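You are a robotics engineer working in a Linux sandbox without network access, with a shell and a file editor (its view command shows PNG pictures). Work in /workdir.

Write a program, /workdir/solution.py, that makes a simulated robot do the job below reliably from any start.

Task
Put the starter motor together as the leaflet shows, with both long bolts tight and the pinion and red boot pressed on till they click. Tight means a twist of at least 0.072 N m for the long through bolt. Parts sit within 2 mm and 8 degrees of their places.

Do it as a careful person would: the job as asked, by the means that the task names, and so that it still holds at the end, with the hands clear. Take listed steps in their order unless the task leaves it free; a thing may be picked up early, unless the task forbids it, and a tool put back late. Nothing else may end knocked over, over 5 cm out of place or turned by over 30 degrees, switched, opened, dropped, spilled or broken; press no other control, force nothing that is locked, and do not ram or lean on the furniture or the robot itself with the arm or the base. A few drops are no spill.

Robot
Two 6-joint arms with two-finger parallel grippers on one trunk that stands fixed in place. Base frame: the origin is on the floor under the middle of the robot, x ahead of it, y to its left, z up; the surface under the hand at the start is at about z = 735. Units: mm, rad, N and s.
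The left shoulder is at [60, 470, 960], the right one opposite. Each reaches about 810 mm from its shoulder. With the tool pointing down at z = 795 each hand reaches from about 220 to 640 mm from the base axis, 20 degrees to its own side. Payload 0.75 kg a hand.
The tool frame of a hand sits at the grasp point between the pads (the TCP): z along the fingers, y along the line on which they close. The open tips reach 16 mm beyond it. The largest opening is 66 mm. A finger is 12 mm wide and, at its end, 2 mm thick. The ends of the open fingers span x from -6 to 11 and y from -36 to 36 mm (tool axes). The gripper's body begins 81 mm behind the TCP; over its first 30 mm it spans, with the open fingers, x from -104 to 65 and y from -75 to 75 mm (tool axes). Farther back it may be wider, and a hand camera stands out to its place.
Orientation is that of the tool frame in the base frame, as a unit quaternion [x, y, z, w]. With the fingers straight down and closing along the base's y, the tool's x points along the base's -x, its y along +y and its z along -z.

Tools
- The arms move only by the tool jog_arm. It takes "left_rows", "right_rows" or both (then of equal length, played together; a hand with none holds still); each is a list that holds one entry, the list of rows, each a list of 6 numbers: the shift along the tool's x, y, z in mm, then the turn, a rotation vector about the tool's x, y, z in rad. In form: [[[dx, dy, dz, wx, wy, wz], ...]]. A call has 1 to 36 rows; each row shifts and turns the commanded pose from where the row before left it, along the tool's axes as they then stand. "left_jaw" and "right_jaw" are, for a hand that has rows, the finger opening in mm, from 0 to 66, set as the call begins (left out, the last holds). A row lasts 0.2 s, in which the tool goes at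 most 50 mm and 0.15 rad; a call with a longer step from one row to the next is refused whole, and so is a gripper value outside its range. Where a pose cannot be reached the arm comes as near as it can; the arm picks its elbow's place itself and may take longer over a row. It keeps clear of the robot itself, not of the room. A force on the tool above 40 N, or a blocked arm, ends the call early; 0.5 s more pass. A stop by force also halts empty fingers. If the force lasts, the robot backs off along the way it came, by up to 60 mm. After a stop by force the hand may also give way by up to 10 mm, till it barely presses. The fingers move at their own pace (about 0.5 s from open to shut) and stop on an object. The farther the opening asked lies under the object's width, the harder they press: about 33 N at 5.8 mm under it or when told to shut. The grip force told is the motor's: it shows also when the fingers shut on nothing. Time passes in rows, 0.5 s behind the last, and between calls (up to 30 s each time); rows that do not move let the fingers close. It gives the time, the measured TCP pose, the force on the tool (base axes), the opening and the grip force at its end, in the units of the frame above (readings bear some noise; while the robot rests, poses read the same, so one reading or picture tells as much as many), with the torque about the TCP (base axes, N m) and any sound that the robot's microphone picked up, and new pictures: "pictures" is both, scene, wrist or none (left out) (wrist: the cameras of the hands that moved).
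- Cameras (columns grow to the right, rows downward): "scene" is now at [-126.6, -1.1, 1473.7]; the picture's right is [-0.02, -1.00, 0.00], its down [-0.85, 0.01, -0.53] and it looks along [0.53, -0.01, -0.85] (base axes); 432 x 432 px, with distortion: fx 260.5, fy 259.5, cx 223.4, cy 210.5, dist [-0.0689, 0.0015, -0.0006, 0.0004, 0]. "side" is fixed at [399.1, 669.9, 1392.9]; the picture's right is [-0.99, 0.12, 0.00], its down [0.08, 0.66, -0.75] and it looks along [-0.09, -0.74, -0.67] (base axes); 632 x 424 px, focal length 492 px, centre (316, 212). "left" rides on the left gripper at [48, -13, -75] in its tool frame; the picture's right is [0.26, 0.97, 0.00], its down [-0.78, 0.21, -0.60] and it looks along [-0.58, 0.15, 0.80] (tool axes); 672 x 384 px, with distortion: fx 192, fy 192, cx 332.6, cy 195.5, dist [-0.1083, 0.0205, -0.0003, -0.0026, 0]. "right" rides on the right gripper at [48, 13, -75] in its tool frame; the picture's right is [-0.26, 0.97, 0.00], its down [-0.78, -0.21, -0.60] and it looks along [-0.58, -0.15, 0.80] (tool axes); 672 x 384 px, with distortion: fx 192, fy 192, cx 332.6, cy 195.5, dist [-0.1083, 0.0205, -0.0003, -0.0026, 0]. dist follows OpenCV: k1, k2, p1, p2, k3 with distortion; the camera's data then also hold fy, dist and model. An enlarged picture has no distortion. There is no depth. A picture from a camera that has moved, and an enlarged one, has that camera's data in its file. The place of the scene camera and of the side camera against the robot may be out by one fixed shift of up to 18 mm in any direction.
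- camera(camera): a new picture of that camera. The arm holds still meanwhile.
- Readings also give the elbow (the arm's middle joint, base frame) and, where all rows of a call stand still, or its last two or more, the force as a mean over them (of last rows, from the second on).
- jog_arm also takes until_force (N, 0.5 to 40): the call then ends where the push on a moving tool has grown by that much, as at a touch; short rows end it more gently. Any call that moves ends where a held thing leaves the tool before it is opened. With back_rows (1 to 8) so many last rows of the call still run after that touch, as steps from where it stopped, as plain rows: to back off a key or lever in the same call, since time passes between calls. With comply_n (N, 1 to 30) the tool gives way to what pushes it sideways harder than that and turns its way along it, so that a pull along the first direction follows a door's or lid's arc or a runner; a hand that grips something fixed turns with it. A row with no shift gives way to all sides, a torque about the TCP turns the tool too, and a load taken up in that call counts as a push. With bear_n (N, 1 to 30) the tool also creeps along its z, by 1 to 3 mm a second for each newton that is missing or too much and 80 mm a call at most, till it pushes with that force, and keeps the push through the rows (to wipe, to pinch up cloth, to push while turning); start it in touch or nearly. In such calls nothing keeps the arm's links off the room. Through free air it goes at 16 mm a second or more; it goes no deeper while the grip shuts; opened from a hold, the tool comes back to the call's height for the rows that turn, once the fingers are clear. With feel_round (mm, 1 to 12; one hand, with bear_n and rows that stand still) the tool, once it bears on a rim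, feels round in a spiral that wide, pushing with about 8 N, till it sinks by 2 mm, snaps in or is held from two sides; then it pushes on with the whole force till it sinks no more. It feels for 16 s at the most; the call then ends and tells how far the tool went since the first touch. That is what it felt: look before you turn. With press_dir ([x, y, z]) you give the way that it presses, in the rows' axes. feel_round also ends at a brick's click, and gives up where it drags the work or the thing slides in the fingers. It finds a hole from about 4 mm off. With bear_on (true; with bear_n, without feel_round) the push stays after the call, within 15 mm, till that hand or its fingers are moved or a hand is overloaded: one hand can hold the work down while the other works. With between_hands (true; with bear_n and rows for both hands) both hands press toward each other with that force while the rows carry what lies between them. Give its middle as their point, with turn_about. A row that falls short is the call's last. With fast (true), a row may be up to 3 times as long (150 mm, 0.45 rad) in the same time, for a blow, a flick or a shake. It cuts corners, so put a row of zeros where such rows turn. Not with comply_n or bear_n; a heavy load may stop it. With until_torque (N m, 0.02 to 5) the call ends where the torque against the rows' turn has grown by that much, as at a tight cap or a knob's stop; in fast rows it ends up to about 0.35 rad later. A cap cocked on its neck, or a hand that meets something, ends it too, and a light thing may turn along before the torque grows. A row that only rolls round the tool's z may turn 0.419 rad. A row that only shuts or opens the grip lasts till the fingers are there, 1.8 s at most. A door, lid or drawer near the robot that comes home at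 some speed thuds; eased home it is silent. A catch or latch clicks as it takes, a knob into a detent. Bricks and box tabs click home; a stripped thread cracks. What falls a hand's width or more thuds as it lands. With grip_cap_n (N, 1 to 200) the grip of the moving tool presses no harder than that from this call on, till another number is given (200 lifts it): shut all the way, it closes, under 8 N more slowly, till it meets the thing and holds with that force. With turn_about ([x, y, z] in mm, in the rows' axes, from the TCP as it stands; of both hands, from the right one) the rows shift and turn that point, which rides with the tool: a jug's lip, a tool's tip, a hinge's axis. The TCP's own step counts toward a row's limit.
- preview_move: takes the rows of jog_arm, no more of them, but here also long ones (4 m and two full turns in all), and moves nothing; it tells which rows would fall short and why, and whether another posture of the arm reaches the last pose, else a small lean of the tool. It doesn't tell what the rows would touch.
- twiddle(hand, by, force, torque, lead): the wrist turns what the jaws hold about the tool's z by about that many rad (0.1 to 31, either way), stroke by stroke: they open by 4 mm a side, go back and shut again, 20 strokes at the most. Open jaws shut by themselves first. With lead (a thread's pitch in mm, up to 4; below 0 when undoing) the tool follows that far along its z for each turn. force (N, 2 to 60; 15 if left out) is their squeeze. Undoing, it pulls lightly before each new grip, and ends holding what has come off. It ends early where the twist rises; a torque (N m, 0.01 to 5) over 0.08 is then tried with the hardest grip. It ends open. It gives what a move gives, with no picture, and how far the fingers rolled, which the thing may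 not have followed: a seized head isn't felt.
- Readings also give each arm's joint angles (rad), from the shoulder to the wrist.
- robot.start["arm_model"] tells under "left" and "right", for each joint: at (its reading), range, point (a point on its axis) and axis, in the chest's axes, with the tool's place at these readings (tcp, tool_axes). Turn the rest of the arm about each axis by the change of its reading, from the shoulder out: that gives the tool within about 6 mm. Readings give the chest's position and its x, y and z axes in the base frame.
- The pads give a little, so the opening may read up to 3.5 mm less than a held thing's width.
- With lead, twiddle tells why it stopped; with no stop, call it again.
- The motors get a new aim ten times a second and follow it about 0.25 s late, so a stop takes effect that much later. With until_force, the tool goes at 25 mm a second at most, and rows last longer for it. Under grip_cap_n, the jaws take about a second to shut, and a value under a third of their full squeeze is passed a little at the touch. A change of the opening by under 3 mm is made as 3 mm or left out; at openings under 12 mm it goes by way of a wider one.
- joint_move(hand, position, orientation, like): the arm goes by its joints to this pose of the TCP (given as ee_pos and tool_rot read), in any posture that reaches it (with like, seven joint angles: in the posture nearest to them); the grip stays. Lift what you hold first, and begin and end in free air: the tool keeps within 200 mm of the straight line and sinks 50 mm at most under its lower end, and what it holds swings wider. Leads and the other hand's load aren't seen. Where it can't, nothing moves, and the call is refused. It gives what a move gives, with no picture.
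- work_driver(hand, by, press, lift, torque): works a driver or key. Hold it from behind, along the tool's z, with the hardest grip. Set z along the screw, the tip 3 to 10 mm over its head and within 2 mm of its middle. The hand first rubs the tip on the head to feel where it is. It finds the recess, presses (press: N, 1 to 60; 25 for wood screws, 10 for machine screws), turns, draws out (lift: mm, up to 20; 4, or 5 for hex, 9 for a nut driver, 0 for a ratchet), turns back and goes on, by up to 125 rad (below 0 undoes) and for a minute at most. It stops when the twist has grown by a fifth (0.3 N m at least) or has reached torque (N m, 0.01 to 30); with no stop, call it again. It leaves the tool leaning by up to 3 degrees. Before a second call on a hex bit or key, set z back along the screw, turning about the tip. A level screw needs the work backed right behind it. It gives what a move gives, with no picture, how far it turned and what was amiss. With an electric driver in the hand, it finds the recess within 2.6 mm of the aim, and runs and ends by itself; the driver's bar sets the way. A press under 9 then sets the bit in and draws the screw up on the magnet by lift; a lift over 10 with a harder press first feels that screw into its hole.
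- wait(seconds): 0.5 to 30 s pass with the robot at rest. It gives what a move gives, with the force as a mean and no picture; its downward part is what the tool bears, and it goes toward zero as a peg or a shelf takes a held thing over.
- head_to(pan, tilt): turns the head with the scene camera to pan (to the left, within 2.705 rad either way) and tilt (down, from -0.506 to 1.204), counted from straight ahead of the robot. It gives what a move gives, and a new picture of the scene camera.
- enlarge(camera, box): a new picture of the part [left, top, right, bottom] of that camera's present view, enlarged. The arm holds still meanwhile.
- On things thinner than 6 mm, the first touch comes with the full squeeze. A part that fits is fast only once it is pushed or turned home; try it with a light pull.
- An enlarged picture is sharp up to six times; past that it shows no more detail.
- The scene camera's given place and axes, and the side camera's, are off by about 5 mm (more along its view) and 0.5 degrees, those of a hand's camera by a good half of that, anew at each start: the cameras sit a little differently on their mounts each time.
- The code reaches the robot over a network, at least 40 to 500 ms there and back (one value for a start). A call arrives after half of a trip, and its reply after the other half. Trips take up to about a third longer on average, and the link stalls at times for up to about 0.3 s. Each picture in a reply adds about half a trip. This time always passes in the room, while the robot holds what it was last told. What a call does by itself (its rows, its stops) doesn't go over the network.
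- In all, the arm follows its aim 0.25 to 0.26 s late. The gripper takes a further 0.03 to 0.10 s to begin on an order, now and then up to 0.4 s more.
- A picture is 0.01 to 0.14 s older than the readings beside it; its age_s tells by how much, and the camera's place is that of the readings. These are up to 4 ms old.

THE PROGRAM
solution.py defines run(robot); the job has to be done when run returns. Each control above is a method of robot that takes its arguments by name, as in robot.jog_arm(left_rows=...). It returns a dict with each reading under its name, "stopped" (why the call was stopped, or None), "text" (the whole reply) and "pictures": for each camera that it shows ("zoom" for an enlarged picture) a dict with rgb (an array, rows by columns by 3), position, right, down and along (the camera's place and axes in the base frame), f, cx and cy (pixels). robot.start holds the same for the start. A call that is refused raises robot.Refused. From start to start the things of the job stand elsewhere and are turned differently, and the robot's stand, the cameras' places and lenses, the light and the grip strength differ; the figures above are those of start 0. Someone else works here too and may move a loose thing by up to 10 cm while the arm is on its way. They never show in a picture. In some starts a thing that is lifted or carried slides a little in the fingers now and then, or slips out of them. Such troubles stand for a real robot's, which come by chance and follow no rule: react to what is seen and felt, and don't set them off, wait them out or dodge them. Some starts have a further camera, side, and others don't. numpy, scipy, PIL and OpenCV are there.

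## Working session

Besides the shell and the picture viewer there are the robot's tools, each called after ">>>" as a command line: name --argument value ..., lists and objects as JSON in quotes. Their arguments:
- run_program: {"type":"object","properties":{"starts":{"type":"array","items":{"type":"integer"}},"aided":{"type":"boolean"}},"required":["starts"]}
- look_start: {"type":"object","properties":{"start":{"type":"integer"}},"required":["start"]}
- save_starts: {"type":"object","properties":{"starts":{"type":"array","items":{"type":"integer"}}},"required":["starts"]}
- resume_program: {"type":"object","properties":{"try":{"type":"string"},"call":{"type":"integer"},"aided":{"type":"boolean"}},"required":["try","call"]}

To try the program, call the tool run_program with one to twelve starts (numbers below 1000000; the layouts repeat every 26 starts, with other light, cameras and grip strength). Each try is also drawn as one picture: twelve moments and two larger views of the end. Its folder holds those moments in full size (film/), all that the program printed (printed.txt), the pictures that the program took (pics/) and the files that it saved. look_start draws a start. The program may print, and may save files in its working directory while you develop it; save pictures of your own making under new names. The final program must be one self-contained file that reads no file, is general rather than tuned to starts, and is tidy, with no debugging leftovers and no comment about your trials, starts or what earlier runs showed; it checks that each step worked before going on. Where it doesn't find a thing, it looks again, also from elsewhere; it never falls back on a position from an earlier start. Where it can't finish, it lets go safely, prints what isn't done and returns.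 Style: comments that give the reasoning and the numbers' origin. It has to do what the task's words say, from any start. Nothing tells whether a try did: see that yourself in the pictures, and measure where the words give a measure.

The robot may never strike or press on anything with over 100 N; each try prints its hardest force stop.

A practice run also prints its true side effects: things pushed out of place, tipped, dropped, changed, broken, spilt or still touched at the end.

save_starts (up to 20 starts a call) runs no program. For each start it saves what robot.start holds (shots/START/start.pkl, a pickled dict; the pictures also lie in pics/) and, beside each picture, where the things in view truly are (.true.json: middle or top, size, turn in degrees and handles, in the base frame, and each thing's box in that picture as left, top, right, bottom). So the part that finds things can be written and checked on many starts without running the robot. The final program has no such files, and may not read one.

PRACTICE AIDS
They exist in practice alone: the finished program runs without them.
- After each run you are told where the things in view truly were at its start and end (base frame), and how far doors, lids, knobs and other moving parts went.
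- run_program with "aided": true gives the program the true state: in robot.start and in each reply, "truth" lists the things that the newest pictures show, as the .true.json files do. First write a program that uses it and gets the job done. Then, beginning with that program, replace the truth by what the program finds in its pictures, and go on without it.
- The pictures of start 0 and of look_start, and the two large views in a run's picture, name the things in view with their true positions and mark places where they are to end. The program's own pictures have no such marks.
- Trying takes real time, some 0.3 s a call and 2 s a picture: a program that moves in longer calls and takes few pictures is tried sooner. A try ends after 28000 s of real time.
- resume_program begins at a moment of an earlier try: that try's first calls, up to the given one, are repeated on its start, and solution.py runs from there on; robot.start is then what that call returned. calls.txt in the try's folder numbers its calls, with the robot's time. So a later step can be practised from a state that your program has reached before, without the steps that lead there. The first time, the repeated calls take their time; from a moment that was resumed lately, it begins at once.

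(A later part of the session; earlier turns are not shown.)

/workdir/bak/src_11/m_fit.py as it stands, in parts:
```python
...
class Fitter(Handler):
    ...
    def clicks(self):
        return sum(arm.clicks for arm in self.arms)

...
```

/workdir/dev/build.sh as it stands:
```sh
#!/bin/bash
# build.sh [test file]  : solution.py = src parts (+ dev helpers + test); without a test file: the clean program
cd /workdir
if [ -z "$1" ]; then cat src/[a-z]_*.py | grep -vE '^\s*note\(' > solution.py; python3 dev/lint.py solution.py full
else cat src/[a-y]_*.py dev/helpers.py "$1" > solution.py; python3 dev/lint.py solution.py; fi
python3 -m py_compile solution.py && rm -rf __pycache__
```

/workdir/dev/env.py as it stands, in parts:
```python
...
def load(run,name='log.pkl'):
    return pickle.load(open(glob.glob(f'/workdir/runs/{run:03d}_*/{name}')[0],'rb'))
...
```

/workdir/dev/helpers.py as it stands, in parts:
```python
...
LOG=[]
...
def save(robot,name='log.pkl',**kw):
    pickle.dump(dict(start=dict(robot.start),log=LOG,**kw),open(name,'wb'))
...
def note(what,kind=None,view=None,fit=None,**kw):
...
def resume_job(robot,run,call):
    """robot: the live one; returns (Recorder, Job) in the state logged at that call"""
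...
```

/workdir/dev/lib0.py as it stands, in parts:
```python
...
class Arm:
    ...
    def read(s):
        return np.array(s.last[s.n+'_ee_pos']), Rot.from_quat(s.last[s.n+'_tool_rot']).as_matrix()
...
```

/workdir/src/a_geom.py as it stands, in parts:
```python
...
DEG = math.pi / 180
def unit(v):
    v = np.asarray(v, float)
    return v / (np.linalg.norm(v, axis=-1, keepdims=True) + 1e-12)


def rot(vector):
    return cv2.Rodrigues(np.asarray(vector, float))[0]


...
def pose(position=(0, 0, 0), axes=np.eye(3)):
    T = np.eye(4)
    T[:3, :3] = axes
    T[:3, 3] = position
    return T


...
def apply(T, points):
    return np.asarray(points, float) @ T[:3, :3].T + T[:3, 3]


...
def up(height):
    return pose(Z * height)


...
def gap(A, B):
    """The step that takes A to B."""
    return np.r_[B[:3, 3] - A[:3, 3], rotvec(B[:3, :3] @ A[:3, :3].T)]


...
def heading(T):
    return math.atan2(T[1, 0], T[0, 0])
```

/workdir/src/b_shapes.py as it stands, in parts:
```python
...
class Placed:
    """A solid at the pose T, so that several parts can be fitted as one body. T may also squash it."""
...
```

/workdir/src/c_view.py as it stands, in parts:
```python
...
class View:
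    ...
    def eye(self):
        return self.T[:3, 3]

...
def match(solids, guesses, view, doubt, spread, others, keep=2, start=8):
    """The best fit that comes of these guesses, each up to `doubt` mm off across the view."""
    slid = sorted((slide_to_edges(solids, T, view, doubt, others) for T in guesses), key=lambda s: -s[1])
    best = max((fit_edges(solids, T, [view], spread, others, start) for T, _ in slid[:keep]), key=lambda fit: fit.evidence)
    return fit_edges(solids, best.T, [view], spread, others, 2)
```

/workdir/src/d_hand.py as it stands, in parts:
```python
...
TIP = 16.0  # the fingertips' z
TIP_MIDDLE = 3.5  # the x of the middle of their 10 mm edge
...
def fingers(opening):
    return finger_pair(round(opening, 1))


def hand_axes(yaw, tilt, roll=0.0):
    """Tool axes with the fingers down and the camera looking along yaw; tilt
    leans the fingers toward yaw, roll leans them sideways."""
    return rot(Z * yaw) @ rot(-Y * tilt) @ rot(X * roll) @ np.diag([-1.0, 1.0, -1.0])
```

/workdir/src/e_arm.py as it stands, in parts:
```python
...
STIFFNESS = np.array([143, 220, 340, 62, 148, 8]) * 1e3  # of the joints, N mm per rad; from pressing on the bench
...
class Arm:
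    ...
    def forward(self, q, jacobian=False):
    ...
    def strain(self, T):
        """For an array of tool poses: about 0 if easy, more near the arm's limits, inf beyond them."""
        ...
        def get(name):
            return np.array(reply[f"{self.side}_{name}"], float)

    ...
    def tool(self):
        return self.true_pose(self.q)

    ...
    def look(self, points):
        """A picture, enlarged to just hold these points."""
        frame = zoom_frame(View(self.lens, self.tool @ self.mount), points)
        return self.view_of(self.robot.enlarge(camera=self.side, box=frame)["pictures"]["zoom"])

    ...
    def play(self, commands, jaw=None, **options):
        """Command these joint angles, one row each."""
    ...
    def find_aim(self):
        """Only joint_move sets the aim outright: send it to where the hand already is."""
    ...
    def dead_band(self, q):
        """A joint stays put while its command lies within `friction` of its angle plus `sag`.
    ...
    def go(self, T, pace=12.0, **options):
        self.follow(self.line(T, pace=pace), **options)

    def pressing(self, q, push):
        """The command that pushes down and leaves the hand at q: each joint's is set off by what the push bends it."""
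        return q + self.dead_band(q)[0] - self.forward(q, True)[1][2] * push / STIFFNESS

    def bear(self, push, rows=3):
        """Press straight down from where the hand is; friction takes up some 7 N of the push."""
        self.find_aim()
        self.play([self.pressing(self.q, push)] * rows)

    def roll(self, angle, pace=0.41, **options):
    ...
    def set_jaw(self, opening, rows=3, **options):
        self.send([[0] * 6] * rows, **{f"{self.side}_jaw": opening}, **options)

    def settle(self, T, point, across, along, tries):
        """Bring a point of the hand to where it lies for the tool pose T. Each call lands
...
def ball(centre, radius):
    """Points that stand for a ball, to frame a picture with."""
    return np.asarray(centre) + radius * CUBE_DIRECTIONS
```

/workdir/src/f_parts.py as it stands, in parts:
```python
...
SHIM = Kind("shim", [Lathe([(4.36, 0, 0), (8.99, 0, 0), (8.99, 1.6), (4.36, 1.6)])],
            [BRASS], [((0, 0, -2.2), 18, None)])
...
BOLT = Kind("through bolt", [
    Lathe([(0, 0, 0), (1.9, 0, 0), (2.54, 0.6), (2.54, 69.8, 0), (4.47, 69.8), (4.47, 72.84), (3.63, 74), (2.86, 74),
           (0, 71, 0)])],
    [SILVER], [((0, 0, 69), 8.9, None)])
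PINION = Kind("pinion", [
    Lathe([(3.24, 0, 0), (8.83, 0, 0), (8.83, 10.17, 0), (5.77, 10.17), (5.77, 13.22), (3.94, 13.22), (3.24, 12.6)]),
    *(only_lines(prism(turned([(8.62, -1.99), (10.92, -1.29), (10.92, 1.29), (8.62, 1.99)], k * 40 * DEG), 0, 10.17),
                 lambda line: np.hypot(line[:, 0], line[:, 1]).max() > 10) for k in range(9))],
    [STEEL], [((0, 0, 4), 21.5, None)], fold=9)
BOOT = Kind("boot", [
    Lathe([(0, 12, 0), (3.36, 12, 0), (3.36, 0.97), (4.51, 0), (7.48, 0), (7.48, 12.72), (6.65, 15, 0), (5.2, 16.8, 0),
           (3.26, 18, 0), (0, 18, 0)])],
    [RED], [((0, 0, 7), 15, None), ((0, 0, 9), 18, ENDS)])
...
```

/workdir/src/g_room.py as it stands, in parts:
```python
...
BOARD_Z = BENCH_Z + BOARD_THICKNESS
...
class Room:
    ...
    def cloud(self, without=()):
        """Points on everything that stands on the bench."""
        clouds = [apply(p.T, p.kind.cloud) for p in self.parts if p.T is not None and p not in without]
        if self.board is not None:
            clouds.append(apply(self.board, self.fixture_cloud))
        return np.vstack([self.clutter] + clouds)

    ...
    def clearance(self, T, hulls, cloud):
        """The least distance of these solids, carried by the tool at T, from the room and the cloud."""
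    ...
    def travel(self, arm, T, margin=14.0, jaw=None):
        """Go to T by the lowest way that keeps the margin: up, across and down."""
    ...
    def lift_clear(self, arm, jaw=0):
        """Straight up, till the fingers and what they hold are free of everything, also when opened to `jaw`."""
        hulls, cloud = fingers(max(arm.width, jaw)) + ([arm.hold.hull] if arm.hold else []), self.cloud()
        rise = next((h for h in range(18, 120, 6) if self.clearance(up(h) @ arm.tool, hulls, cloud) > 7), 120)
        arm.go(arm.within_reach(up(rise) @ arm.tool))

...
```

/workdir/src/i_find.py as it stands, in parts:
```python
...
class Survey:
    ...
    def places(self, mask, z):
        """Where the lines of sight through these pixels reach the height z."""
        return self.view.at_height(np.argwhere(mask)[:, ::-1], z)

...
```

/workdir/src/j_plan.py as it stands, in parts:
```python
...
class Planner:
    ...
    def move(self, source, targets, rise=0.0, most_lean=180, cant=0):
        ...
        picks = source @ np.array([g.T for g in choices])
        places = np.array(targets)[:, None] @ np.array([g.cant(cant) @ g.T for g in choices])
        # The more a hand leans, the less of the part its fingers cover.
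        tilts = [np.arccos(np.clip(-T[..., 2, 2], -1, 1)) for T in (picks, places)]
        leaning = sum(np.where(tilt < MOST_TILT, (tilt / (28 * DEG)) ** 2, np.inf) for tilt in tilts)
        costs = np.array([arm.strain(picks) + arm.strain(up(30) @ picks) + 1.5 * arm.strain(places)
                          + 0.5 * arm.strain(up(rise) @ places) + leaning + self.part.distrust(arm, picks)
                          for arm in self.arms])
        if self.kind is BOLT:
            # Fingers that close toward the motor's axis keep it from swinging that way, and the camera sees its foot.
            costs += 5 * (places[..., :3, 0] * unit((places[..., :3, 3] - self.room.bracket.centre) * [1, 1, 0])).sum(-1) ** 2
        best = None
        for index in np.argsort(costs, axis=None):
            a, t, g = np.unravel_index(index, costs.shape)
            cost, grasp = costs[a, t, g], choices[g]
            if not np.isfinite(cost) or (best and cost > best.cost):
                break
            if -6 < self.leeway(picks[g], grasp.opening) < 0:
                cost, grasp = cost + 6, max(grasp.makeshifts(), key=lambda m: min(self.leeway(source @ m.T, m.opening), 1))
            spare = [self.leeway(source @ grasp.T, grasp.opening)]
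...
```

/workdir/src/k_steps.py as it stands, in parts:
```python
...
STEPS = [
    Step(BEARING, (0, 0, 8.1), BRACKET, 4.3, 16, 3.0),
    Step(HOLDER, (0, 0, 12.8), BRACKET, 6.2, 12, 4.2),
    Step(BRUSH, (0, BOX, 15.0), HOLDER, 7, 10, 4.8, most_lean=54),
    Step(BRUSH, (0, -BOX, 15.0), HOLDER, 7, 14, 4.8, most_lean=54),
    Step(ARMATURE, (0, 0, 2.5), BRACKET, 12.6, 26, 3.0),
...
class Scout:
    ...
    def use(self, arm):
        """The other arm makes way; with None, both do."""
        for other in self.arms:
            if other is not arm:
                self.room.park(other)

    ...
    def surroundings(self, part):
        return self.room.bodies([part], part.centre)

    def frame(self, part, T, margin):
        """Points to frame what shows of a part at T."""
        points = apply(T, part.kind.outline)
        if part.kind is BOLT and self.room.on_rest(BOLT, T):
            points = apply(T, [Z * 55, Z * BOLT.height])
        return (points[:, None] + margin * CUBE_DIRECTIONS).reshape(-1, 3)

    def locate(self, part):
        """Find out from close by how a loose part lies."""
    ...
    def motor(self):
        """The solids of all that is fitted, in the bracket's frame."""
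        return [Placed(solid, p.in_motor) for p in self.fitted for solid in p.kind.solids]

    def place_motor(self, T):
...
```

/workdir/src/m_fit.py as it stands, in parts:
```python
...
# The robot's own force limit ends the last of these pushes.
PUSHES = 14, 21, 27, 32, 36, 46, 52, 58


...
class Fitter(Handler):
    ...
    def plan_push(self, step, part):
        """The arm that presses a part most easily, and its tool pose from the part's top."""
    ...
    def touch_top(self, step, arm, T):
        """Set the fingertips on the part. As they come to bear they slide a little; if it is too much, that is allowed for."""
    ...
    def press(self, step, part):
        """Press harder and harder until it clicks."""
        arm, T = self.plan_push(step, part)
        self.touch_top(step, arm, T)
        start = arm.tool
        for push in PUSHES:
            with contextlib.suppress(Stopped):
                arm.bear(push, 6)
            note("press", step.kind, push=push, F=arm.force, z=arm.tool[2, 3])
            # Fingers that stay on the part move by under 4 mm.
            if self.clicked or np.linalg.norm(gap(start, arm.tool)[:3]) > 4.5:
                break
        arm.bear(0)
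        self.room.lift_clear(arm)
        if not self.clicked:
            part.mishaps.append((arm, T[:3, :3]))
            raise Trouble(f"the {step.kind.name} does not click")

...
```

```bash
cd /workdir; python3 dev/rd.py 65 179 | grep -n -iE "shim|trouble|jog_arm" | cut -c1-200 | tail -50; cat dev/t10.py dev/t7.py; cat runs/065_start179/printed.txt
```

```text
120:292 557s locate shim 0.57
121:292 557s plan shim cost=0.00 arm=right lean=0
122:294 560s pregrasp shim 0.65
123:297 566s grasp shim [0.2 0.6 -0.3]
124:299 568s shut shim width=18.10
125:301 570s hold shim [-1.6 -0.1 4.0|1.2 -1.7 -0.0] 0.59
126:302 jog_arm {} ['stopped in row 5 (right hand): the held thing left the tool; the commanded pose is now the measured one']
127:302 573s trouble  why=the right arm stopped: stopped in row 5 (right hand): the held thing left the tool; the commanded pose is now the measured one
128:317 596s locate shim 0.25
129:319 600s locate shim 0.12
130:335 628s locate shim 0.30
131:337 633s locate shim 0.64
132:337 633s plan shim cost=2.97 arm=right lean=24
133:339 641s pregrasp shim 0.69
134:341 645s grasp shim [0.1 -0.4 -0.4]
135:343 652s shut shim width=14.80
136:344 jog_arm {} ['stopped in row 4 (right hand): the held thing left the tool; the commanded pose is now the measured one']
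137:344 654s trouble  why=the right arm stopped: stopped in row 4 (right hand): the held thing left the tool; the commanded pose is now the measured one
138:359 679s locate shim 0.60
146:381 722s locate shim 0.59
154:404 766s locate shim 0.58
162:426 807s locate shim 0.60
170:448 849s locate shim 0.60
178:469 889s trouble  why=there is no way to take hold of the shim
179:473 895s locate shim 0.59
187:495 937s locate shim 0.60
195:517 980s locate shim 0.60
203:540 1023s locate shim 0.59
211:562 1066s locate shim 0.59
219:582 1106s trouble  why=there is no way to take hold of the shim
220:586 1112s locate shim 0.59
228:609 1156s locate shim 0.59
236:631 1200s locate shim 0.60
244:653 1242s locate shim 0.60
252:675 1284s locate shim 0.59
260:696 1325s trouble  why=there is no way to take hold of the shim
261:700 1331s locate shim 0.59
269:722 1373s locate shim 0.58
277:744 1415s locate shim 0.58
285:767 1458s locate shim 0.59
293:789 1500s locate shim 0.59
301:809 1539s trouble  why=there is no way to take hold of the shim
def run(robot):
    robot=Recorder(robot); job=JOB[0]=Job(robot); plain=list(job.tasks())
    def brushes():
        for p in job.room.parts:
            if p.kind in (BRUSH,PINION): job.locate(p); print(p.kind.name,p.centre,robot.n)
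    def boot():
        T=job.bracket.T; job.room.clutter=np.vstack([job.room.clutter]+[apply(T@pose(s.seat),s.kind.cloud) for s in STEPS if s.kind in(HOUSING,COVER)])
        job.carry_out(STEPS[-1])
    job.tasks=lambda: plain[:1]+[('b',brushes),('boot',boot),('tests',lambda: slide_tests(job))]
    go_on(robot,job)
def run(robot):
    robot=Recorder(robot); job=JOB[0]=Job(robot); go_on(robot,job)
Setback: the right arm stopped: stopped in row 5 (right hand): the held thing left the tool; the commanded pose is now the measured one.
Setback: the right arm stopped: stopped in row 4 (right hand): the held thing left the tool; the commanded pose is now the measured one.
Setback: there is no way to take hold of the shim.
Setback: there is no way to take hold of the shim.
Setback: there is no way to take hold of the shim.
Setback: there is no way to take hold of the shim.
GAVE UP fitting the shim there is no way to take hold of the shim
cpu 346
```

```bash
cd /workdir; python3 dev/rd.py 65 180 930-1100 | grep -vE "motor brack|press boot|touch boot" | cut -c1-220 | head -60
```

```text
   lower 9.3(-0.5,-0.4) 4.7(0.0,0.2) 1.4(1.0,1.1) 0.3(1.0,1.1)
940 1744s inspect boot [-0.0 -0.5 3.0|0.0 0.2 0.0] free=[-0.8 -3.2 7.9|-6.9 7.1 0.7] free_share=0.65 0.71
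940 1744s plan boot cost=3.09 arm=right lean=12.00 roll=0.00
957 jog_arm {} ['stopped in row 3 (right hand): the force on the tool passed its limit at 43 N (the readings are from after the']
959 jog_arm {} ['stopped in row 4 (right hand): the force on the tool passed its limit at 48 N (the readings are from after the']
961 jog_arm {} ['stopped in row 4 (right hand): the force on the tool passed its limit at 50 N (the readings are from after the']
964 1786s trouble  why=the boot does not click
970 1802s inspect boot [0.3 -0.4 2.2|1.1 0.7 -0.5] free=[0.6 -0.6 1.8|1.3 1.0 -0.0] free_share=0.67 0.66
970 1802s plan boot cost=6.79 arm=right lean=17.00 roll=0.00
989 jog_arm {} ['stopped in row 3 (right hand): the force on the tool passed its limit at 51 N (the readings are from after the']
991 jog_arm {} ['stopped in row 4 (right hand): the force on the tool passed its limit at 46 N (the readings are from after the']
993 jog_arm {} ['stopped in row 4 (right hand): the force on the tool passed its limit at 43 N (the readings are from after the']
996 1857s trouble  why=the boot does not click
1002 1874s inspect boot [-0.5 -0.5 1.1|0.1 -0.4 -0.0] free=[-0.7 -0.3 1.2|1.5 1.4 1.1] free_share=0.66 0.66
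1002 1874s plan boot cost=7.97 arm=right lean=17.25 roll=-16.98
1005 1892s trouble  why=the right hand has met something
1006 1894s trouble  why=the right arm stopped: out of reach
1013 1909s trouble  why=the motor is not where it was
1018 1924s found brack [-8.2 5.8 -3.0|0.4 0.0 0.9] 0.07
1019 1924s found brack [-53.4 5.9 -33.4|0.3 -0.1 -5.1] 0.41
1024 1933s inspect boot [0.3 0.0 1.9|1.2 0.4 0.2] free=[0.4 -0.0 1.6|1.5 0.4 0.3] free_share=0.69 0.69
1024 1933s plan boot cost=15.01 arm=left lean=12.00 roll=0.00
1035 jog_arm {} ['heard: snap']
1037 1977s end  
```

```bash
cd /workdir; python3 - <<'E'
exec(open('dev/rd.py').read().split("if __name__")[0])
d=pickle.load(open('runs/065_start180/log.pkl','rb'))
for e in d['log']:
    if 1000<=e['n']<=1019:
        if e['tag']=='call':
            r=e['reply']; print(e['n'],e['name'],e['args'],r['right_ee_pos'],r['right_contact_force'],r['right_joint angles'],r['right_elbow'],(e['text'] or '').split('\n')[0][:150])
        if e['tag']=='truth': print(e['n'],[t for t in e['things'] if t[0] in('bracket','boot')])
        if e['tag']=='note' and 'state' in e: print(e['n'],e['what'],e['state']['parts'][0]['T'][:3,3],heading(e['state']['parts'][0]['T'])/DEG)
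d=pickle.load(open('runs/065_start179/log.pkl','rb'))
for e in d['log']:
    if 292<=e['n']<=362:
        if e['tag']=='call' and e['n'] in (297,298,299,300,302,341,342,343,344):
            r=e['reply']; print(e['n'],e['name'],e['args'],r['right_ee_pos'],r['right_grip_width'],r['right_grip_force'],(e['text'] or '').split('\n')[0][:150])
        if e['tag']=='truth':
            t=[t for t in e['things'] if t[0] in('shim',)]
            if t: print(e['n'],t)
E
rm -f /tmp/a.png; python3 dev/rd.py 65 179 292-360 pregrasp,hold,locate >/dev/null
```

```text
1000 jog_arm {'left_jaw': 66.0} [320.4, -513.1, 961.5] [-1.4, -1.2, -0.3] [-0.157, -0.251, 0.0, 2.176, -0.01, 1.22, -0.471] [42.9, -466.9, 1264.8] 
1001 [('bracket', [352.0, -142.0, 756.0], -126.0, 0), ('boot', [318.0, -117.0, 766.0], 50.0, 0)]
1002 [('bracket', [352.0, -142.0, 756.0], -126.0, 0), ('boot', [318.0, -117.0, 766.0], 50.0, 0)]
1002 plan [ 351.36 -137.84  744.71] -36.41454639962085
1003 joint_move {'hand': 'left', 'position': [300.8, -110.6, 858.6], 'orientation': [0.3348, 0.8994, -0.1308, 0.2487]} [320.8, -513.1, 961.8] [-0.4, 0.2, -1.2] [-0.157, -0.251, 0.0, 2.175, -0.01, 1.22, -0.471] [42.9, -466.9, 1264.8] clock: 1880.8
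1004 jog_arm {'left_jaw': 66.0} [320.9, -513.0, 962.0] [-0.5, -0.3, -0.4] [-0.157, -0.251, 0.0, 2.175, -0.01, 1.22, -0.469] [42.9, -466.9, 1264.8] 
1005 jog_arm {'right_jaw': 5.0} [332.4, -109.1, 827.7] [3.9, -3.9, 23.9] [1.065, 0.527, 0.0, 1.655, -0.387, 0.997, 0.227] [158.1, -293.2, 1188.9] 
1005 trouble [ 351.36 -137.84  744.71] -36.41454639962085
1006 jog_arm {'right_jaw': 11.9, 'grip_cap_n': 200} [334.2, -110.6, 829.3] [-0.9, -2.7, 0.9] [1.061, 0.525, 0.0, 1.655, -0.389, 1.002, 0.225] [158.9, -294.0, 1190.1] 
1006 trouble [ 351.36 -137.84  744.71] -36.41454639962085
1007 jog_arm {'right_jaw': 19.2, 'grip_cap_n': 200} [335.8, -111.3, 830.1] [-0.5, -3.6, 2.8] [1.058, 0.524, 0.0, 1.653, -0.393, 1.002, 0.225] [158.9, -294.0, 1190.1] 
1008 joint_move {'hand': 'right', 'position': [337.4, -107.0, 841.3], 'orientation': [-0.4945, 0.8535, -0.1344, 0.0943]} [335.4, -111.6, 830.0] [0.2, 0.0, -0.3] [1.058, 0.524, 0.0, 1.653, -0.391, 1.005, 0.223] [158.9, -294.0, 1190.1] clock: 1896.1
1009 jog_arm {} [335.4, -111.9, 870.8] [0.5, 1.6, -0.5] [1.058, 0.452, 0.0, 1.618, -0.368, 1.103, 0.182] [151.0, -308.9, 1203.9] 
1010 jog_arm {'right_jaw': 66.0} [321.1, -512.4, 960.6] [-0.2, 0.5, -0.4] [-0.157, -0.246, 0.0, 2.175, -0.007, 1.218, -0.471] [45.0, -467.9, 1265.0] 
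1011 jog_arm {'left_jaw': 66.0} [321.2, -512.4, 960.9] [-0.6, -1.6, 0.2] [-0.155, -0.248, 0.0, 2.175, -0.007, 1.218, -0.469] [45.0, -467.9, 1265.0] 
1012 [('bracket', [279.0, -131.0, 756.0], -131.0, 0), ('boot', [247.0, -103.0, 766.0], 45.0, 0)]
1013 [('bracket', [279.0, -131.0, 756.0], -131.0, 0), ('boot', [247.0, -103.0, 766.0], 45.0, 0)]
1013 trouble [ 351.36 -137.84  744.71] -36.41454639962085
1014 jog_arm {'left_jaw': 66, 'grip_cap_n': 200} [321.2, -512.3, 961.0] [-0.1, -1.1, -0.8] [-0.155, -0.248, 0.0, 2.175, -0.009, 1.218, -0.469] [43.9, -468.1, 1264.9] 
1015 joint_move {'hand': 'left', 'position': [316.6, -107.4, 870.7], 'orientation': [0.3212, 0.8997, -0.1382, 0.2614]} [321.2, -512.3, 961.1] [0.1, 0.0, -0.6] [-0.155, -0.248, 0.0, 2.175, -0.009, 1.218, -0.469] [43.9, -468.1, 1264.9] clock: 1915.9
1016 jog_arm {} [321.2, -512.3, 961.1] [0.7, -0.6, -1.0] [-0.155, -0.248, 0.0, 2.175, -0.009, 1.218, -0.469] [43.9, -468.1, 1264.9] 
1017 jog_arm {'left_jaw': 66.0} [321.2, -512.5, 961.2] [-0.1, 0.2, -0.3] [-0.155, -0.248, 0.0, 2.175, -0.009, 1.218, -0.469] [43.9, -468.1, 1264.9] 
1018 [('bracket', [278.0, -131.0, 756.0], -131.0, 0), ('boot', [247.0, -103.0, 766.0], 45.0, 0)]
1018 found [ 351.36 -137.84  744.71] -36.41454639962085
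1019 [('bracket', [278.0, -131.0, 756.0], -131.0, 0), ('boot', [247.0, -103.0, 766.0], 45.0, 0)]
1019 found [ 351.36 -137.84  744.71] -36.41454639962085
292 [('shim', [305.0, -175.0, 754.0], -90.0, 0)]
294 [('shim', [305.0, -175.0, 754.0], -90.0, 0)]
297 jog_arm {} [308.7, -178.6, 766.2] 27.6 0.0 
298 jog_arm {'right_jaw': 0, 'grip_cap_n': 10} [308.0, -178.8, 766.0] 18.1 10.0 
299 jog_arm {'right_jaw': 0} [308.0, -178.8, 766.0] 18.1 9.7 
300 jog_arm {} [308.3, -178.3, 783.3] 17.2 9.1 
301 [('shim', [306.0, -174.0, 768.0], -90.0, 0)]
302 jog_arm {} [307.8, -178.0, 856.7] 0.0 25.1 clock: 572.8
308 [('shim', [313.0, -180.0, 751.0], -91.0, 41)]
309 [('shim', [313.0, -180.0, 751.0], -91.0, 41)]
310 [('shim', [313.0, -180.0, 751.0], -91.0, 41)]
311 [('shim', [313.0, -180.0, 751.0], -91.0, 41)]
312 [('shim', [313.0, -180.0, 751.0], -91.0, 41)]
313 [('shim', [313.0, -180.0, 751.0], -91.0, 41)]
314 [('shim', [313.0, -180.0, 751.0], -91.0, 41)]
315 [('shim', [313.0, -180.0, 751.0], -91.0, 41)]
317 [('shim', [313.0, -180.0, 751.0], -91.0, 41)]
319 [('shim', [313.0, -180.0, 751.0], -91.0, 41)]
322 [('shim', [313.0, -180.0, 751.0], -91.0, 41)]
323 [('shim', [313.0, -180.0, 751.0], -91.0, 41)]
324 [('shim', [313.0, -180.0, 751.0], -91.0, 41)]
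325 [('shim', [313.0, -180.0, 751.0], -91.0, 41)]
326 [('shim', [313.0, -180.0, 751.0], -91.0, 41)]
329 [('shim', [313.0, -180.0, 751.0], -91.0, 41)]
330 [('shim', [313.0, -180.0, 751.0], -91.0, 41)]
331 [('shim', [313.0, -180.0, 751.0], -91.0, 41)]
332 [('shim', [313.0, -180.0, 751.0], -91.0, 41)]
333 [('shim', [313.0, -180.0, 751.0], -91.0, 41)]
335 [('shim', [313.0, -180.0, 751.0], -91.0, 41)]
337 [('shim', [313.0, -180.0, 751.0], -91.0, 41)]
339 [('shim', [313.0, -180.0, 751.0], -91.0, 41)]
341 jog_arm {} [320.2, -184.8, 763.8] 27.9 0.0 
342 jog_arm {'right_jaw': 0, 'grip_cap_n': 10} [319.8, -181.5, 764.2] 14.8 9.8 
343 jog_arm {'right_jaw': 0} [319.8, -181.5, 764.2] 14.8 10.0 
344 jog_arm {} [319.5, -182.0, 780.8] 0.3 0.0 clock: 653.9
350 [('shim', [320.0, -176.0, 746.0], -128.0, 0)]
351 [('shim', [320.0, -176.0, 746.0], -128.0, 0)]
352 [('shim', [320.0, -176.0, 746.0], -128.0, 0)]
353 [('shim', [320.0, -176.0, 746.0], -128.0, 0)]
354 [('shim', [320.0, -176.0, 746.0], -128.0, 0)]
355 [('shim', [320.0, -176.0, 746.0], -128.0, 0)]
356 [('shim', [320.0, -176.0, 746.0], -128.0, 0)]
357 [('shim', [320.0, -176.0, 746.0], -128.0, 0)]
359 [('shim', [320.0, -176.0, 746.0], -128.0, 0)]
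361 [('shim', [320.0, -176.0, 746.0], -128.0, 0)]
```

View /tmp/a.png

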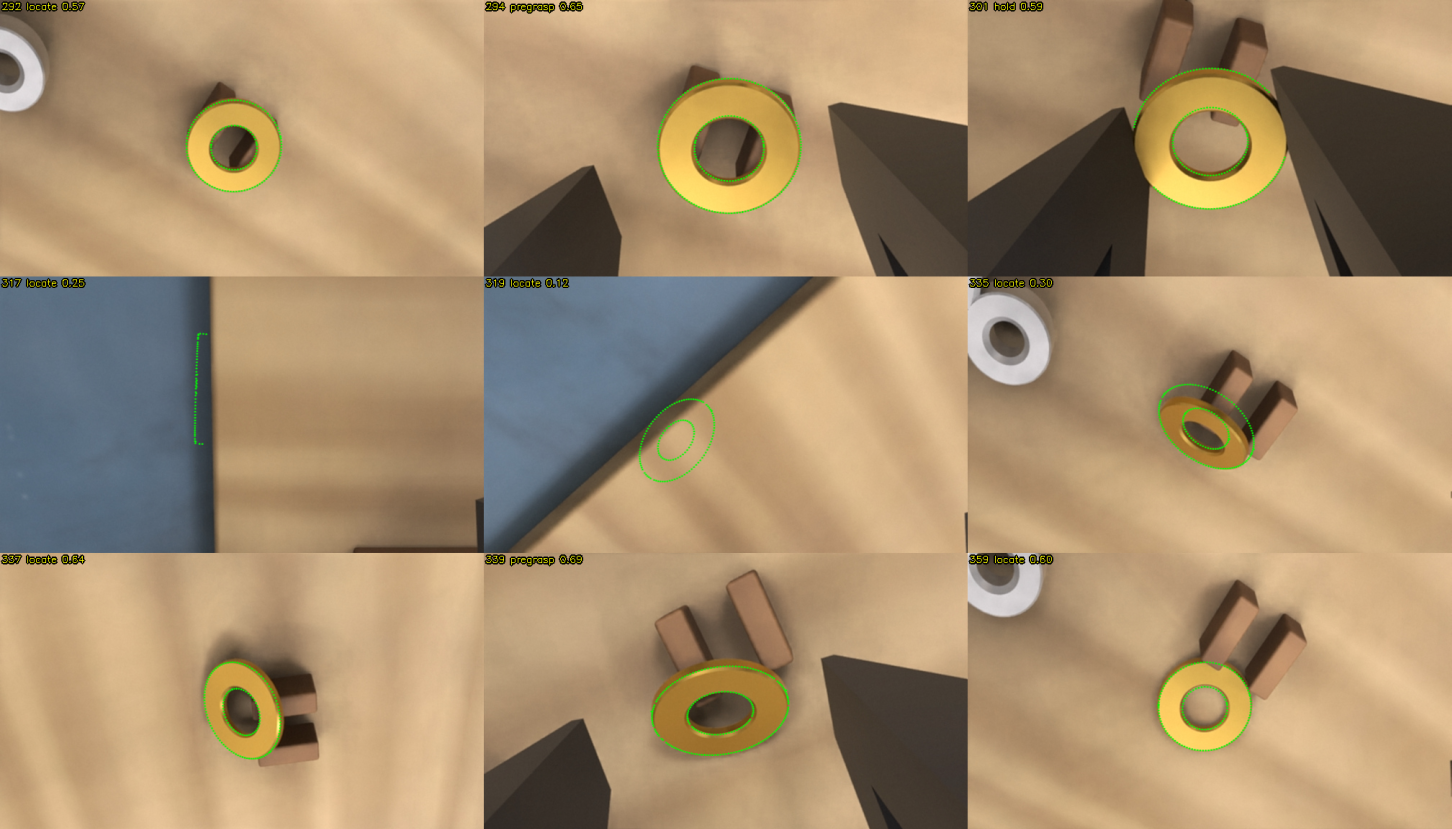

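```bash
cd /workdir; cp -r src bak/src_13; python3 - <<'E'
import re
def sub(f,a,b):
    s=open(f).read(); assert s.count(a)==1,(f,a,s.count(a)); open(f,'w').write(s.replace(a,b))
sub('src/e_arm.py','''    def pressing(self, q, push):
        """The command that pushes down and leaves the hand at q: each joint's is set off by what the push bends it."""
        return q + self.dead_band(q)[0] - self.forward(q, True)[1][2] * push / STIFFNESS

    def bear(self, push, rows=3):
        """Press straight down from where the hand is; friction takes up some 7 N of the push."""
        self.find_aim()
        self.play([self.pressing(self.q, push)] * rows)
''','''    def exert(self, force, q, rows):
        """Push with this force and leave the hand at q: each joint's command is set off by what the push bends it."""
        self.find_aim()
        self.play([q + self.dead_band(q)[0] + force @ self.forward(q, True)[1][:3] / STIFFNESS] * rows)

    def bear(self, push, rows=3):
        """Press straight down from where the hand is; friction takes up some 7 N of the push."""
        self.exert(-push * Z, self.q, rows)
''')
sub('src/m_fit.py','''PUSHES = 14, 21, 27, 32, 36, 46, 52, 58
''','''PUSHES = [14, 21, 27] + [31] * 3 + [35] * 9 + [46, 35, 35, 56]
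''')
sub('src/m_fit.py','''        """Press harder and harder until it clicks."""
        arm, T = self.plan_push(step, part)
        self.touch_top(step, arm, T)
        start = arm.tool
        for push in PUSHES:
            with contextlib.suppress(Stopped):
                arm.bear(push, 6)
            note("press", step.kind, push=push, F=arm.force, z=arm.tool[2, 3])
            # Fingers that stay on the part move by under 4 mm.
            if self.clicked or np.linalg.norm(gap(start, arm.tool)[:3]) > 4.5:
                break
''','''        """Press harder and harder until it clicks. The push also drags the fingertips sideways, and a part that
        they tip by half a millimetre jams. So they are steered back, and later from side to side through the middle."""
        arm, T = self.plan_push(step, part)
        self.touch_top(step, arm, T)
        q, start, aside = arm.q, apply(arm.tool, Z * TIP), np.zeros(3)
        for count, push in enumerate(PUSHES):
            with contextlib.suppress(Stopped):
                arm.exert(aside - push * Z, q, 5)
            moved = apply(arm.tool, Z * TIP) - start
            note("press", step.kind, push=push, F=arm.force, moved=moved, aside=aside)
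            # Fingers that stay on the part move by under 4 mm.
            if self.clicked or np.linalg.norm(moved) > 4.5:
                break
            wanted = rot(Z * count * 135 * DEG) @ X * 0.8 * (6 < count < 14)
            aside = aside + 4 * (wanted - moved * [1, 1, 0])
            aside *= 12 / max(np.linalg.norm(aside), 12)
''')
sub('src/k_steps.py','''        """The solids of all that is fitted, in the bracket's frame."""
        return [Placed(solid, p.in_motor) for p in self.fitted for solid in p.kind.solids]
''','''        """The solids of all that is fitted, in the bracket's frame; but not the pinion's teeth, which turn at a touch."""
        return [Placed(solid, p.in_motor) for p in self.fitted for solid in p.kind.solids[:1 if p.kind is PINION else None]]
''')
sub('src/j_plan.py','''        if self.kind is BOLT:
            # Fingers that close toward the motor's axis keep it from swinging that way, and the camera sees its foot.
            costs += 5 * (places[..., :3, 0] * unit((places[..., :3, 3] - self.room.bracket.centre) * [1, 1, 0])).sum(-1) ** 2
''','''        if self.kind in (BOLT, BOOT):
            # Fingers that close toward the motor's axis keep a bolt from swinging that way, and the camera sees its foot.
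            # From over the motor, it would not see the boot's stud.
            outward = (places[..., :3, 0] * unit((places[..., :3, 3] - self.room.bracket.centre) * [1, 1, 0])).sum(-1)
            costs += 5 * (outward if self.kind is BOLT else np.minimum(outward, 0)) ** 2
''')
E
cat dev/f4.py; cat dev/smoke.py | head -30
```

```text
exec(open('/workdir/dev/rd.py').read().split("if __name__")[0])
import time
class Fake:
    Refused=RuntimeError
    def __init__(s,start): s.start=start
def job_at(run,s,n):
    d=pickle.load(open('/workdir/runs/%03d_start%d/log.pkl'%(run,s),'rb'))
    n=max(e['n'] for e in d['log'] if 'state' in e and e['n']<=n)
    return resume_job(Fake(d['start']),'%03d_start%d'%(run,s),n)[1]
def show(p): return p and '%s lean %d cost %.1f tilt %.0f'%(p.arm.side,p.grasp.lean,p.cost,math.degrees(math.acos(-(p.target@p.grasp.T)[2,2])))
if __name__=='__main__':
    j=job_at(59,9,147); part=[p for p in j.room.parts if p.kind is BRUSH][0]
    part.T=nudge(j.course(STEPS[2],0),np.r_[.3,-2.8,4.8,-46.4*DEG,0,0]); print(part.T[:3,3],j.bracket.T[:3,3])
    P=Planner(j.room,j.arms,part); w=j.wish(BRUSH); print('brush',show(P.move(part.T,*w)),show(P.detour(part.centre,*w)))
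    j=job_at(59,10,441); part=[p for p in j.room.parts if p.kind is BOLT and p.in_motor is None][0]
    w=j.wish(BOLT); p=Planner(j.room,j.arms,part).move(part.T,*w); print('bolt in block',show(p),(p.target@p.grasp.T)[:3,0])
    part.T=nudge(j.course(STEPS[10],0),np.r_[-1.9,-3.8,.8,-4.5*DEG,3.2*DEG,0])
    P=Planner(j.room,j.arms,part); print('bolt askew',show(P.move(part.T,*w)))
    for yaw in (0,90,180,270):
        part.T=pose((420,-170,749.5))@spin(yaw*DEG)@pose(axes=rot(Y*91.5*DEG))@pose(-BOLT.middle); t=time.time()
        P=Planner(j.room,j.arms,part); print('lying',yaw,show(P.move(part.T,*w)),show(P.detour(part.centre,*w)),'%.0fs'%(time.time()-t))
    import collections; M=collections.defaultdict(list)
    for f in glob.glob('/workdir/runs/05[69]*/log.pkl')+glob.glob('/workdir/runs/047*/log.pkl'):
        for e in pickle.load(open(f,'rb'))['log']:
            if e.get('what')=='inspect' and e['share']>.35 and e['off'][2]<1.8: M[e['kind']].append(np.hypot(*e['off'][:2]))
    for k,v in M.items(): print(k,np.sort(v)[-4:])
import pickle,runpy,os
os.makedirs('/tmp/smoke',exist_ok=True); os.chdir('/tmp/smoke')
class Done(BaseException): pass
class R:
    Refused=RuntimeError; start=pickle.load(open('/workdir/shots/0/start.pkl','rb'))
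    def __getattr__(s,n):
        def f(**k): raise Done(n)
        return f
try: runpy.run_path('/workdir/solution.py')['run'](R())
except Done as e: print('smoke ok, first call',e)
```

```bash
cd /workdir; cat src/d_hand.py; cat > dev/x5.py <<'E'
def which(robot,cases):
    for run,call in cases:
        d=pickle.load(open('/workdir/runs/%s/log.pkl'%run,'rb'))
        c=[e for e in d['log'] if e['tag']=='call' and e['n']<=call][-1]
        if np.abs(np.array(d['start']['chest position'])-robot.start.get('chest position',d['start']['chest position'])).max()<3 and abs(c['reply']['clock']-robot.start.get('clock',CLOCK))<20: return run,call
def boot_test(robot,job):
    step=STEPS[-1]; part=job.room.parts[-1]
    try: job.press(step,part)
    except Trouble as e: print(e)
    B=job.bracket.T[:3,:3]
    for e in LOG:
        if e.get('what')=='press': print(e['push'],e['moved']@B,e['aside']@B,e['F']@B)
    print('clicked',job.clicked)
def shim_test(robot,job):
    part=[p for p in job.room.parts if p.kind is SHIM][0]; print(part.T[:3,3])
    for push,cap,lean in ((6,10,0),(10,10,0),(6,200,0),(6,10,10)):
        job.locate(part); cloud=job.room.cloud([part])
        opts=[(arm.strain(T)+max(0,6-job.room.clearance(up(8)@T@np.eye(4),fingers(26),cloud-[0,0,-8])),arm,T) for arm in job.arms for yaw in range(0,360,15)
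              for T in [pose([*part.T[:2,3],BOARD_Z],hand_axes(yaw*DEG,lean*DEG))@pose((-TIP_MIDDLE,0,-TIP))]]
        c,arm,T=min(opts,key=lambda o:o[0]); job.use(arm); job.room.travel(arm,up(12)@T,margin=10,jaw=26)
        view=arm.look(job.frame(part,part.T,6)); fit=match(SHIM.solids,[part.T],view,5,[3,3,3,.01,.01,.05],job.surroundings(part),start=5.5)
        T=pose(fit.T[:3,3]-[*part.T[:2,3],BOARD_Z])@T
        arm.settle(up(2)@T,Z*TIP,.6,.8,8); arm.go(up(-2)@T,free=False); print('cost',c,'down',gap(T,arm.tool),arm.force)
        arm.bear(push); print('bear',gap(T,arm.tool),arm.force)
        with contextlib.suppress(Stopped):
            arm.set_jaw(0,rows=1,grip_cap_n=cap); arm.set_jaw(0); print('shut',arm.width,arm.squeeze,gap(T,arm.tool)[:3],arm.force)
        v=arm.look(ball(part.centre,20)); cv2.imwrite('s_%d_%d_%d.png'%(push,cap,lean),v.rgb[...,::-1])
        with contextlib.suppress(Stopped): arm.go(up(12)@T,free=False)
        v=arm.look(ball(part.centre+12*Z,20)); cv2.imwrite('u_%d_%d_%d.png'%(push,cap,lean),v.rgb[...,::-1])
        print('up',arm.width,[t for t in LOG[-1].get('things',[]) if t[0]=='shim'])
        if arm.width>10:
            with contextlib.suppress(Stopped): arm.go(up(60)@T); print('high',arm.width); arm.go(up(1)@T,free=False)
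        arm.set_jaw(26,grip_cap_n=200); job.room.lift_clear(arm)
def run(robot):
    import os
    run,call=open('/workdir/dev/case.txt').read().split()
    robot,job=resume_job(robot,run,int(call))
    try: (shim_test if '179' in run else boot_test)(robot,job)
    except Exception: print(traceback.format_exc()[-700:])
    save(robot)
E
echo "065_start163 1027" > dev/case.txt; dev/build.sh dev/x5.py
```

```text
# ---------------------------------------------------------------------------
# The hand's shape in the tool frame, measured on pictures of it
# ---------------------------------------------------------------------------

TIP = 16.0  # the fingertips' z
TIP_MIDDLE = 3.5  # the x of the middle of their 10 mm edge
# Cross sections of a finger: z, x from and to, y from and to (outward from the tip's inner face).
FINGER_SECTIONS = [(TIP, -1.5, 8.5, -0.12, 1.65), (-4, -8.5, 12.43, 1.84, 10.54), (-26, -17, 17.5, 3.9, 20),
                   (-33, -20, 22, 4.6, 23), (-45, -26, 30, 5.5, 27), (-56, -23, 24, 4, 27), (-78, -21, 21, 3, 26)]
PALM = [box(-25, 23, -77, 77, -110, -77, False),  # the rail that the fingers run on
        box(20, 69, -26, 26, -102, -67, False),  # the camera
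        box(-108, -20, -28, 28, -155, -81, False),  # an empty camera mount
        box(-38, 38, -42, 42, -240, -105, False)]  # motors and wrist


@functools.lru_cache(maxsize=64)
def finger_pair(opening):
    solids = []
    for side in (-1, 1):
        for first, last in ((0, 1), (1, 2), (2, 6)):
            corners = [(x, side * (opening / 2 + y), z) for z, x0, x1, y0, y1 in FINGER_SECTIONS[first:last + 1]
                       for x in (x1, x0) for y in (y0, y1)]
            solids.append(Hull(corners, False))
            if first == 0:
                # The edges near the tip that the hand's camera sees.
                solids[-1].lines = [solids[-1].corners[[a, b]] for a, b in ((0, 2), (0, 1), (2, 6), (1, 5), (0, 4))]
    return solids


def fingers(opening):
    return finger_pair(round(opening, 1))


def hand_axes(yaw, tilt, roll=0.0):
    """Tool axes with the fingers down and the camera looking along yaw; tilt
    leans the fingers toward yaw, roll leans them sideways."""
    return rot(Z * yaw) @ rot(-Y * tilt) @ rot(X * roll) @ np.diag([-1.0, 1.0, -1.0])
UNDEFINED CLOCK in which
```

>>> resume_program --try "065_start163" --call 1027 --aided true

```text
start 163: the program ran to its end; ended at 1967 s after 14 calls; force stops 0; side effects: none; picture: runs/067_start163/film.png
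truly, at the start (base frame, mm): starter end bracket middle [362.0, -30.0, 756.0], turned -90.0 degrees; ball bearing middle [305.0, 70.0, 756.0], turned -90.0 degrees; brown brush holder middle [305.0, 145.0, 758.0], turned -90.0 degrees; carbon brush middle [510.0, 66.0, 741.0], turned 131.0 degrees; carbon brush middle [419.0, 182.0, 751.0], turned -160.0 degrees; starter armature middle [398.0, 107.0, 795.0], turned 100.0 degrees; red seal ring middle [305.0, 225.0, 754.0], turned -90.0 degrees; black magnet housing middle [462.0, 241.0, 773.0], turned -157.0 degrees; brass shim middle [305.0, -125.0, 754.0], turned -90.0 degrees; starter nose cover middle [407.0, -127.0, 756.0], turned -160.0 degrees; long through bolt middle [435.0, -235.0, 782.0], turned -90.0 degrees; long through bolt middle [435.0, -285.0, 782.0], turned -90.0 degrees; steel pinion middle [488.0, -135.0, 747.0], turned 13.0 degrees; red terminal boot middle [493.0, -38.0, 742.0], turned -94.0 degrees; green cross screwdriver middle [230.0, -180.0, 760.0], turned -90.0 degrees; starter parts board middle [335.0, -30.0, 765.0], turned -90.0 degrees
truly, at the end (base frame, mm): starter end bracket middle [368.0, -46.0, 756.0], turned -144.0 degrees; starter armature middle [367.0, -45.0, 798.0], turned 29.0 degrees; red seal ring middle [367.0, -45.0, 757.0], turned -178.0 degrees; black magnet housing middle [367.0, -45.0, 787.0], turned 145.0 degrees; starter nose cover middle [367.0, -45.0, 822.0], turned -144.0 degrees; long through bolt middle [394.0, -25.0, 788.0], turned 105.0 degrees; long through bolt middle [339.0, -65.0, 788.0], turned 115.0 degrees; steel pinion middle [367.0, -45.0, 842.0], turned 137.0 degrees; red terminal boot middle [343.0, -12.0, 765.0], turned 44.0 degrees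; starter parts board middle [335.0, -30.0, 765.0], turned -90.0 degrees; green cross screwdriver middle [230.0, -180.0, 760.0], turned -90.0 degrees; orange work shirt middle [539.0, 495.0, 781.0], its own corners (two of the hem, then the upper outer ends) [[499.0, 535.0, 737.0], [433.0, 460.0, 737.0], [555.0, 435.0, 736.0], [463.0, 601.0, 736.0]], the middle of its top edge [540.0, 497.0, 737.0], 12% lying open; starter leaflet middle [635.0, -71.0, 868.0], turned -92.0 degrees
14 [-0.25 -0.07 -0.43] [0. 0. 0.] [-1.04  2.2  12.7 ]
21 [-0.5  -1.32 -1.15] [1.03 0.3  0.01] [ 0.14 -3.06 15.7 ]
27 [ 0.6  -0.32 -1.53] [3.07 5.57 0.02] [-4.87 -4.08 19.47]
clicked True
```

```bash
cd /workdir; echo "065_start179 359" > dev/case.txt; python3 - <<'E'
import pickle
d=pickle.load(open('runs/065_start179/log.pkl','rb'))
print([(e['n'],e['what']) for e in d['log'] if 'state' in e and 340<e['n']<385])
E
```

```text
[(341, 'grasp'), (343, 'shut'), (344, 'trouble'), (361, 'detour'), (365, 'grasp'), (367, 'shut'), (383, 'detour')]
```

```bash
cd /workdir; echo "065_start179 344" > dev/case.txt; sed -i 's/^    part=\[p for p in job.room.parts if p.kind is SHIM\]\[0\]; print(part.T\[:3,3\])/    job.recover(None,False); part=[p for p in job.room.parts if p.kind is SHIM][0]/' dev/x5.py; python3 - <<'E'
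s=open('dev/x5.py').read(); s=s[s.index('def boot_test'):]; open('dev/x5.py','w').write(s)
E
dev/build.sh dev/x5.py
```

```text
(no output)
```

>>> resume_program --try "065_start179" --call 344 --aided true

```text
start 179: the program ran to its end; ended at 798 s after 93 calls; force stops 0; side effects: none; picture: runs/068_start179/film.png
truly, at the start (base frame, mm): starter end bracket middle [362.0, -80.0, 756.0], turned -90.0 degrees; ball bearing middle [305.0, 20.0, 756.0], turned -90.0 degrees; brown brush holder middle [305.0, 95.0, 758.0], turned -90.0 degrees; carbon brush middle [465.0, -131.0, 751.0], turned -83.0 degrees; carbon brush middle [423.0, 177.0, 751.0], turned 108.0 degrees; starter armature middle [396.0, 110.0, 795.0], turned -147.0 degrees; red seal ring middle [305.0, 175.0, 754.0], turned -90.0 degrees; black magnet housing middle [478.0, 115.0, 773.0], turned 19.0 degrees; brass shim middle [305.0, -175.0, 754.0], turned -90.0 degrees; starter nose cover middle [315.0, -250.0, 756.0], turned -90.0 degrees; long through bolt middle [435.0, -285.0, 782.0], turned -90.0 degrees; long through bolt middle [435.0, -335.0, 782.0], turned -90.0 degrees; steel pinion middle [503.0, -75.0, 741.0], turned -97.0 degrees; red terminal boot middle [459.0, -13.0, 752.0], turned 161.0 degrees; green cross screwdriver middle [230.0, -230.0, 760.0], turned -90.0 degrees; starter parts board middle [335.0, -80.0, 765.0], turned -90.0 degrees
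truly, at the end (base frame, mm): starter end bracket middle [363.0, -81.0, 756.0], turned -93.0 degrees; ball bearing middle [361.0, -81.0, 756.0], turned -111.0 degrees; brown brush holder middle [361.0, -81.0, 763.0], turned -94.0 degrees; carbon brush middle [361.0, -96.0, 766.0], turned -94.0 degrees; carbon brush middle [362.0, -66.0, 766.0], turned 87.0 degrees; starter armature middle [361.0, -81.0, 798.0], turned 157.0 degrees; red seal ring middle [361.0, -81.0, 757.0], turned -138.0 degrees; black magnet housing middle [361.0, -81.0, 787.0], turned 32.0 degrees; brass shim middle [320.0, -173.0, 746.0], turned -123.0 degrees; starter nose cover middle [314.0, -251.0, 756.0], turned -90.0 degrees; long through bolt middle [434.0, -286.0, 782.0], turned -90.0 degrees; long through bolt middle [434.0, -336.0, 782.0], turned -90.0 degrees; steel pinion middle [503.0, -75.0, 741.0], turned -97.0 degrees; red terminal boot middle [458.0, -15.0, 753.0], turned -130.0 degrees; starter parts board middle [335.0, -81.0, 765.0], turned -90.0 degrees; green cross screwdriver middle [229.0, -231.0, 760.0], turned -90.0 degrees
cost 5.035252020578317e-07 down [-0.06  1.43  0.52  0.01 -0.   -0.  ] [-1.5 -1.3 -1.6]
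bear [-0.06  1.43  0.52  0.01 -0.   -0.  ] [0.6 0.  1.2]
shut 17.2 9.0 [-1.9   4.43  0.55] [-1.   2.5  1.9]
up 17.2 [('shim', [322.0, -174.0, 758.0], -123.0, 1)]
high 17.2
cost 4.768829232453118e-07 down [ 1.    1.12  0.45  0.01 -0.    0.  ] [-1.4 -1.   6.2]
bear [ 1.1   1.02  0.45  0.01 -0.    0.  ] [-1.4 -1.   6.4]
shut 17.2 9.4 [ 2.   -0.08  0.54] [-0.8 -1.3  6.2]
up 17.2 [('shim', [323.0, -172.0, 758.0], -124.0, 0)]
high 17.2
cost 4.6361755920440324e-07 down [ 0.81  1.3   0.39  0.   -0.    0.  ] [0.5 0.4 0.3]
bear [ 1.22  1.62  0.4   0.01 -0.01  0.  ] [-0.3 -0.2 -0.1]
shut 16.6 32.8 [1.2  1.49 0.3 ] [0.9 0.6 2.2]
up 16.6 [('shim', [323.0, -173.0, 758.0], -124.0, 0)]
high 16.6
cost 0.2307206488105748 down [ 1.33  1.62  3.05  0.01 -0.01  0.  ] [-1.3 -2.   7.1]
bear [ 1.44  1.62  3.05  0.01 -0.01  0.  ] [ 0.  -1.2  3.6]
shut 17.2 9.1 [1.02 1.93 3.04] [0. 0. 3.]
up 17.2 [('shim', [321.0, -174.0, 755.0], -122.0, 0)]
high 17.2
```

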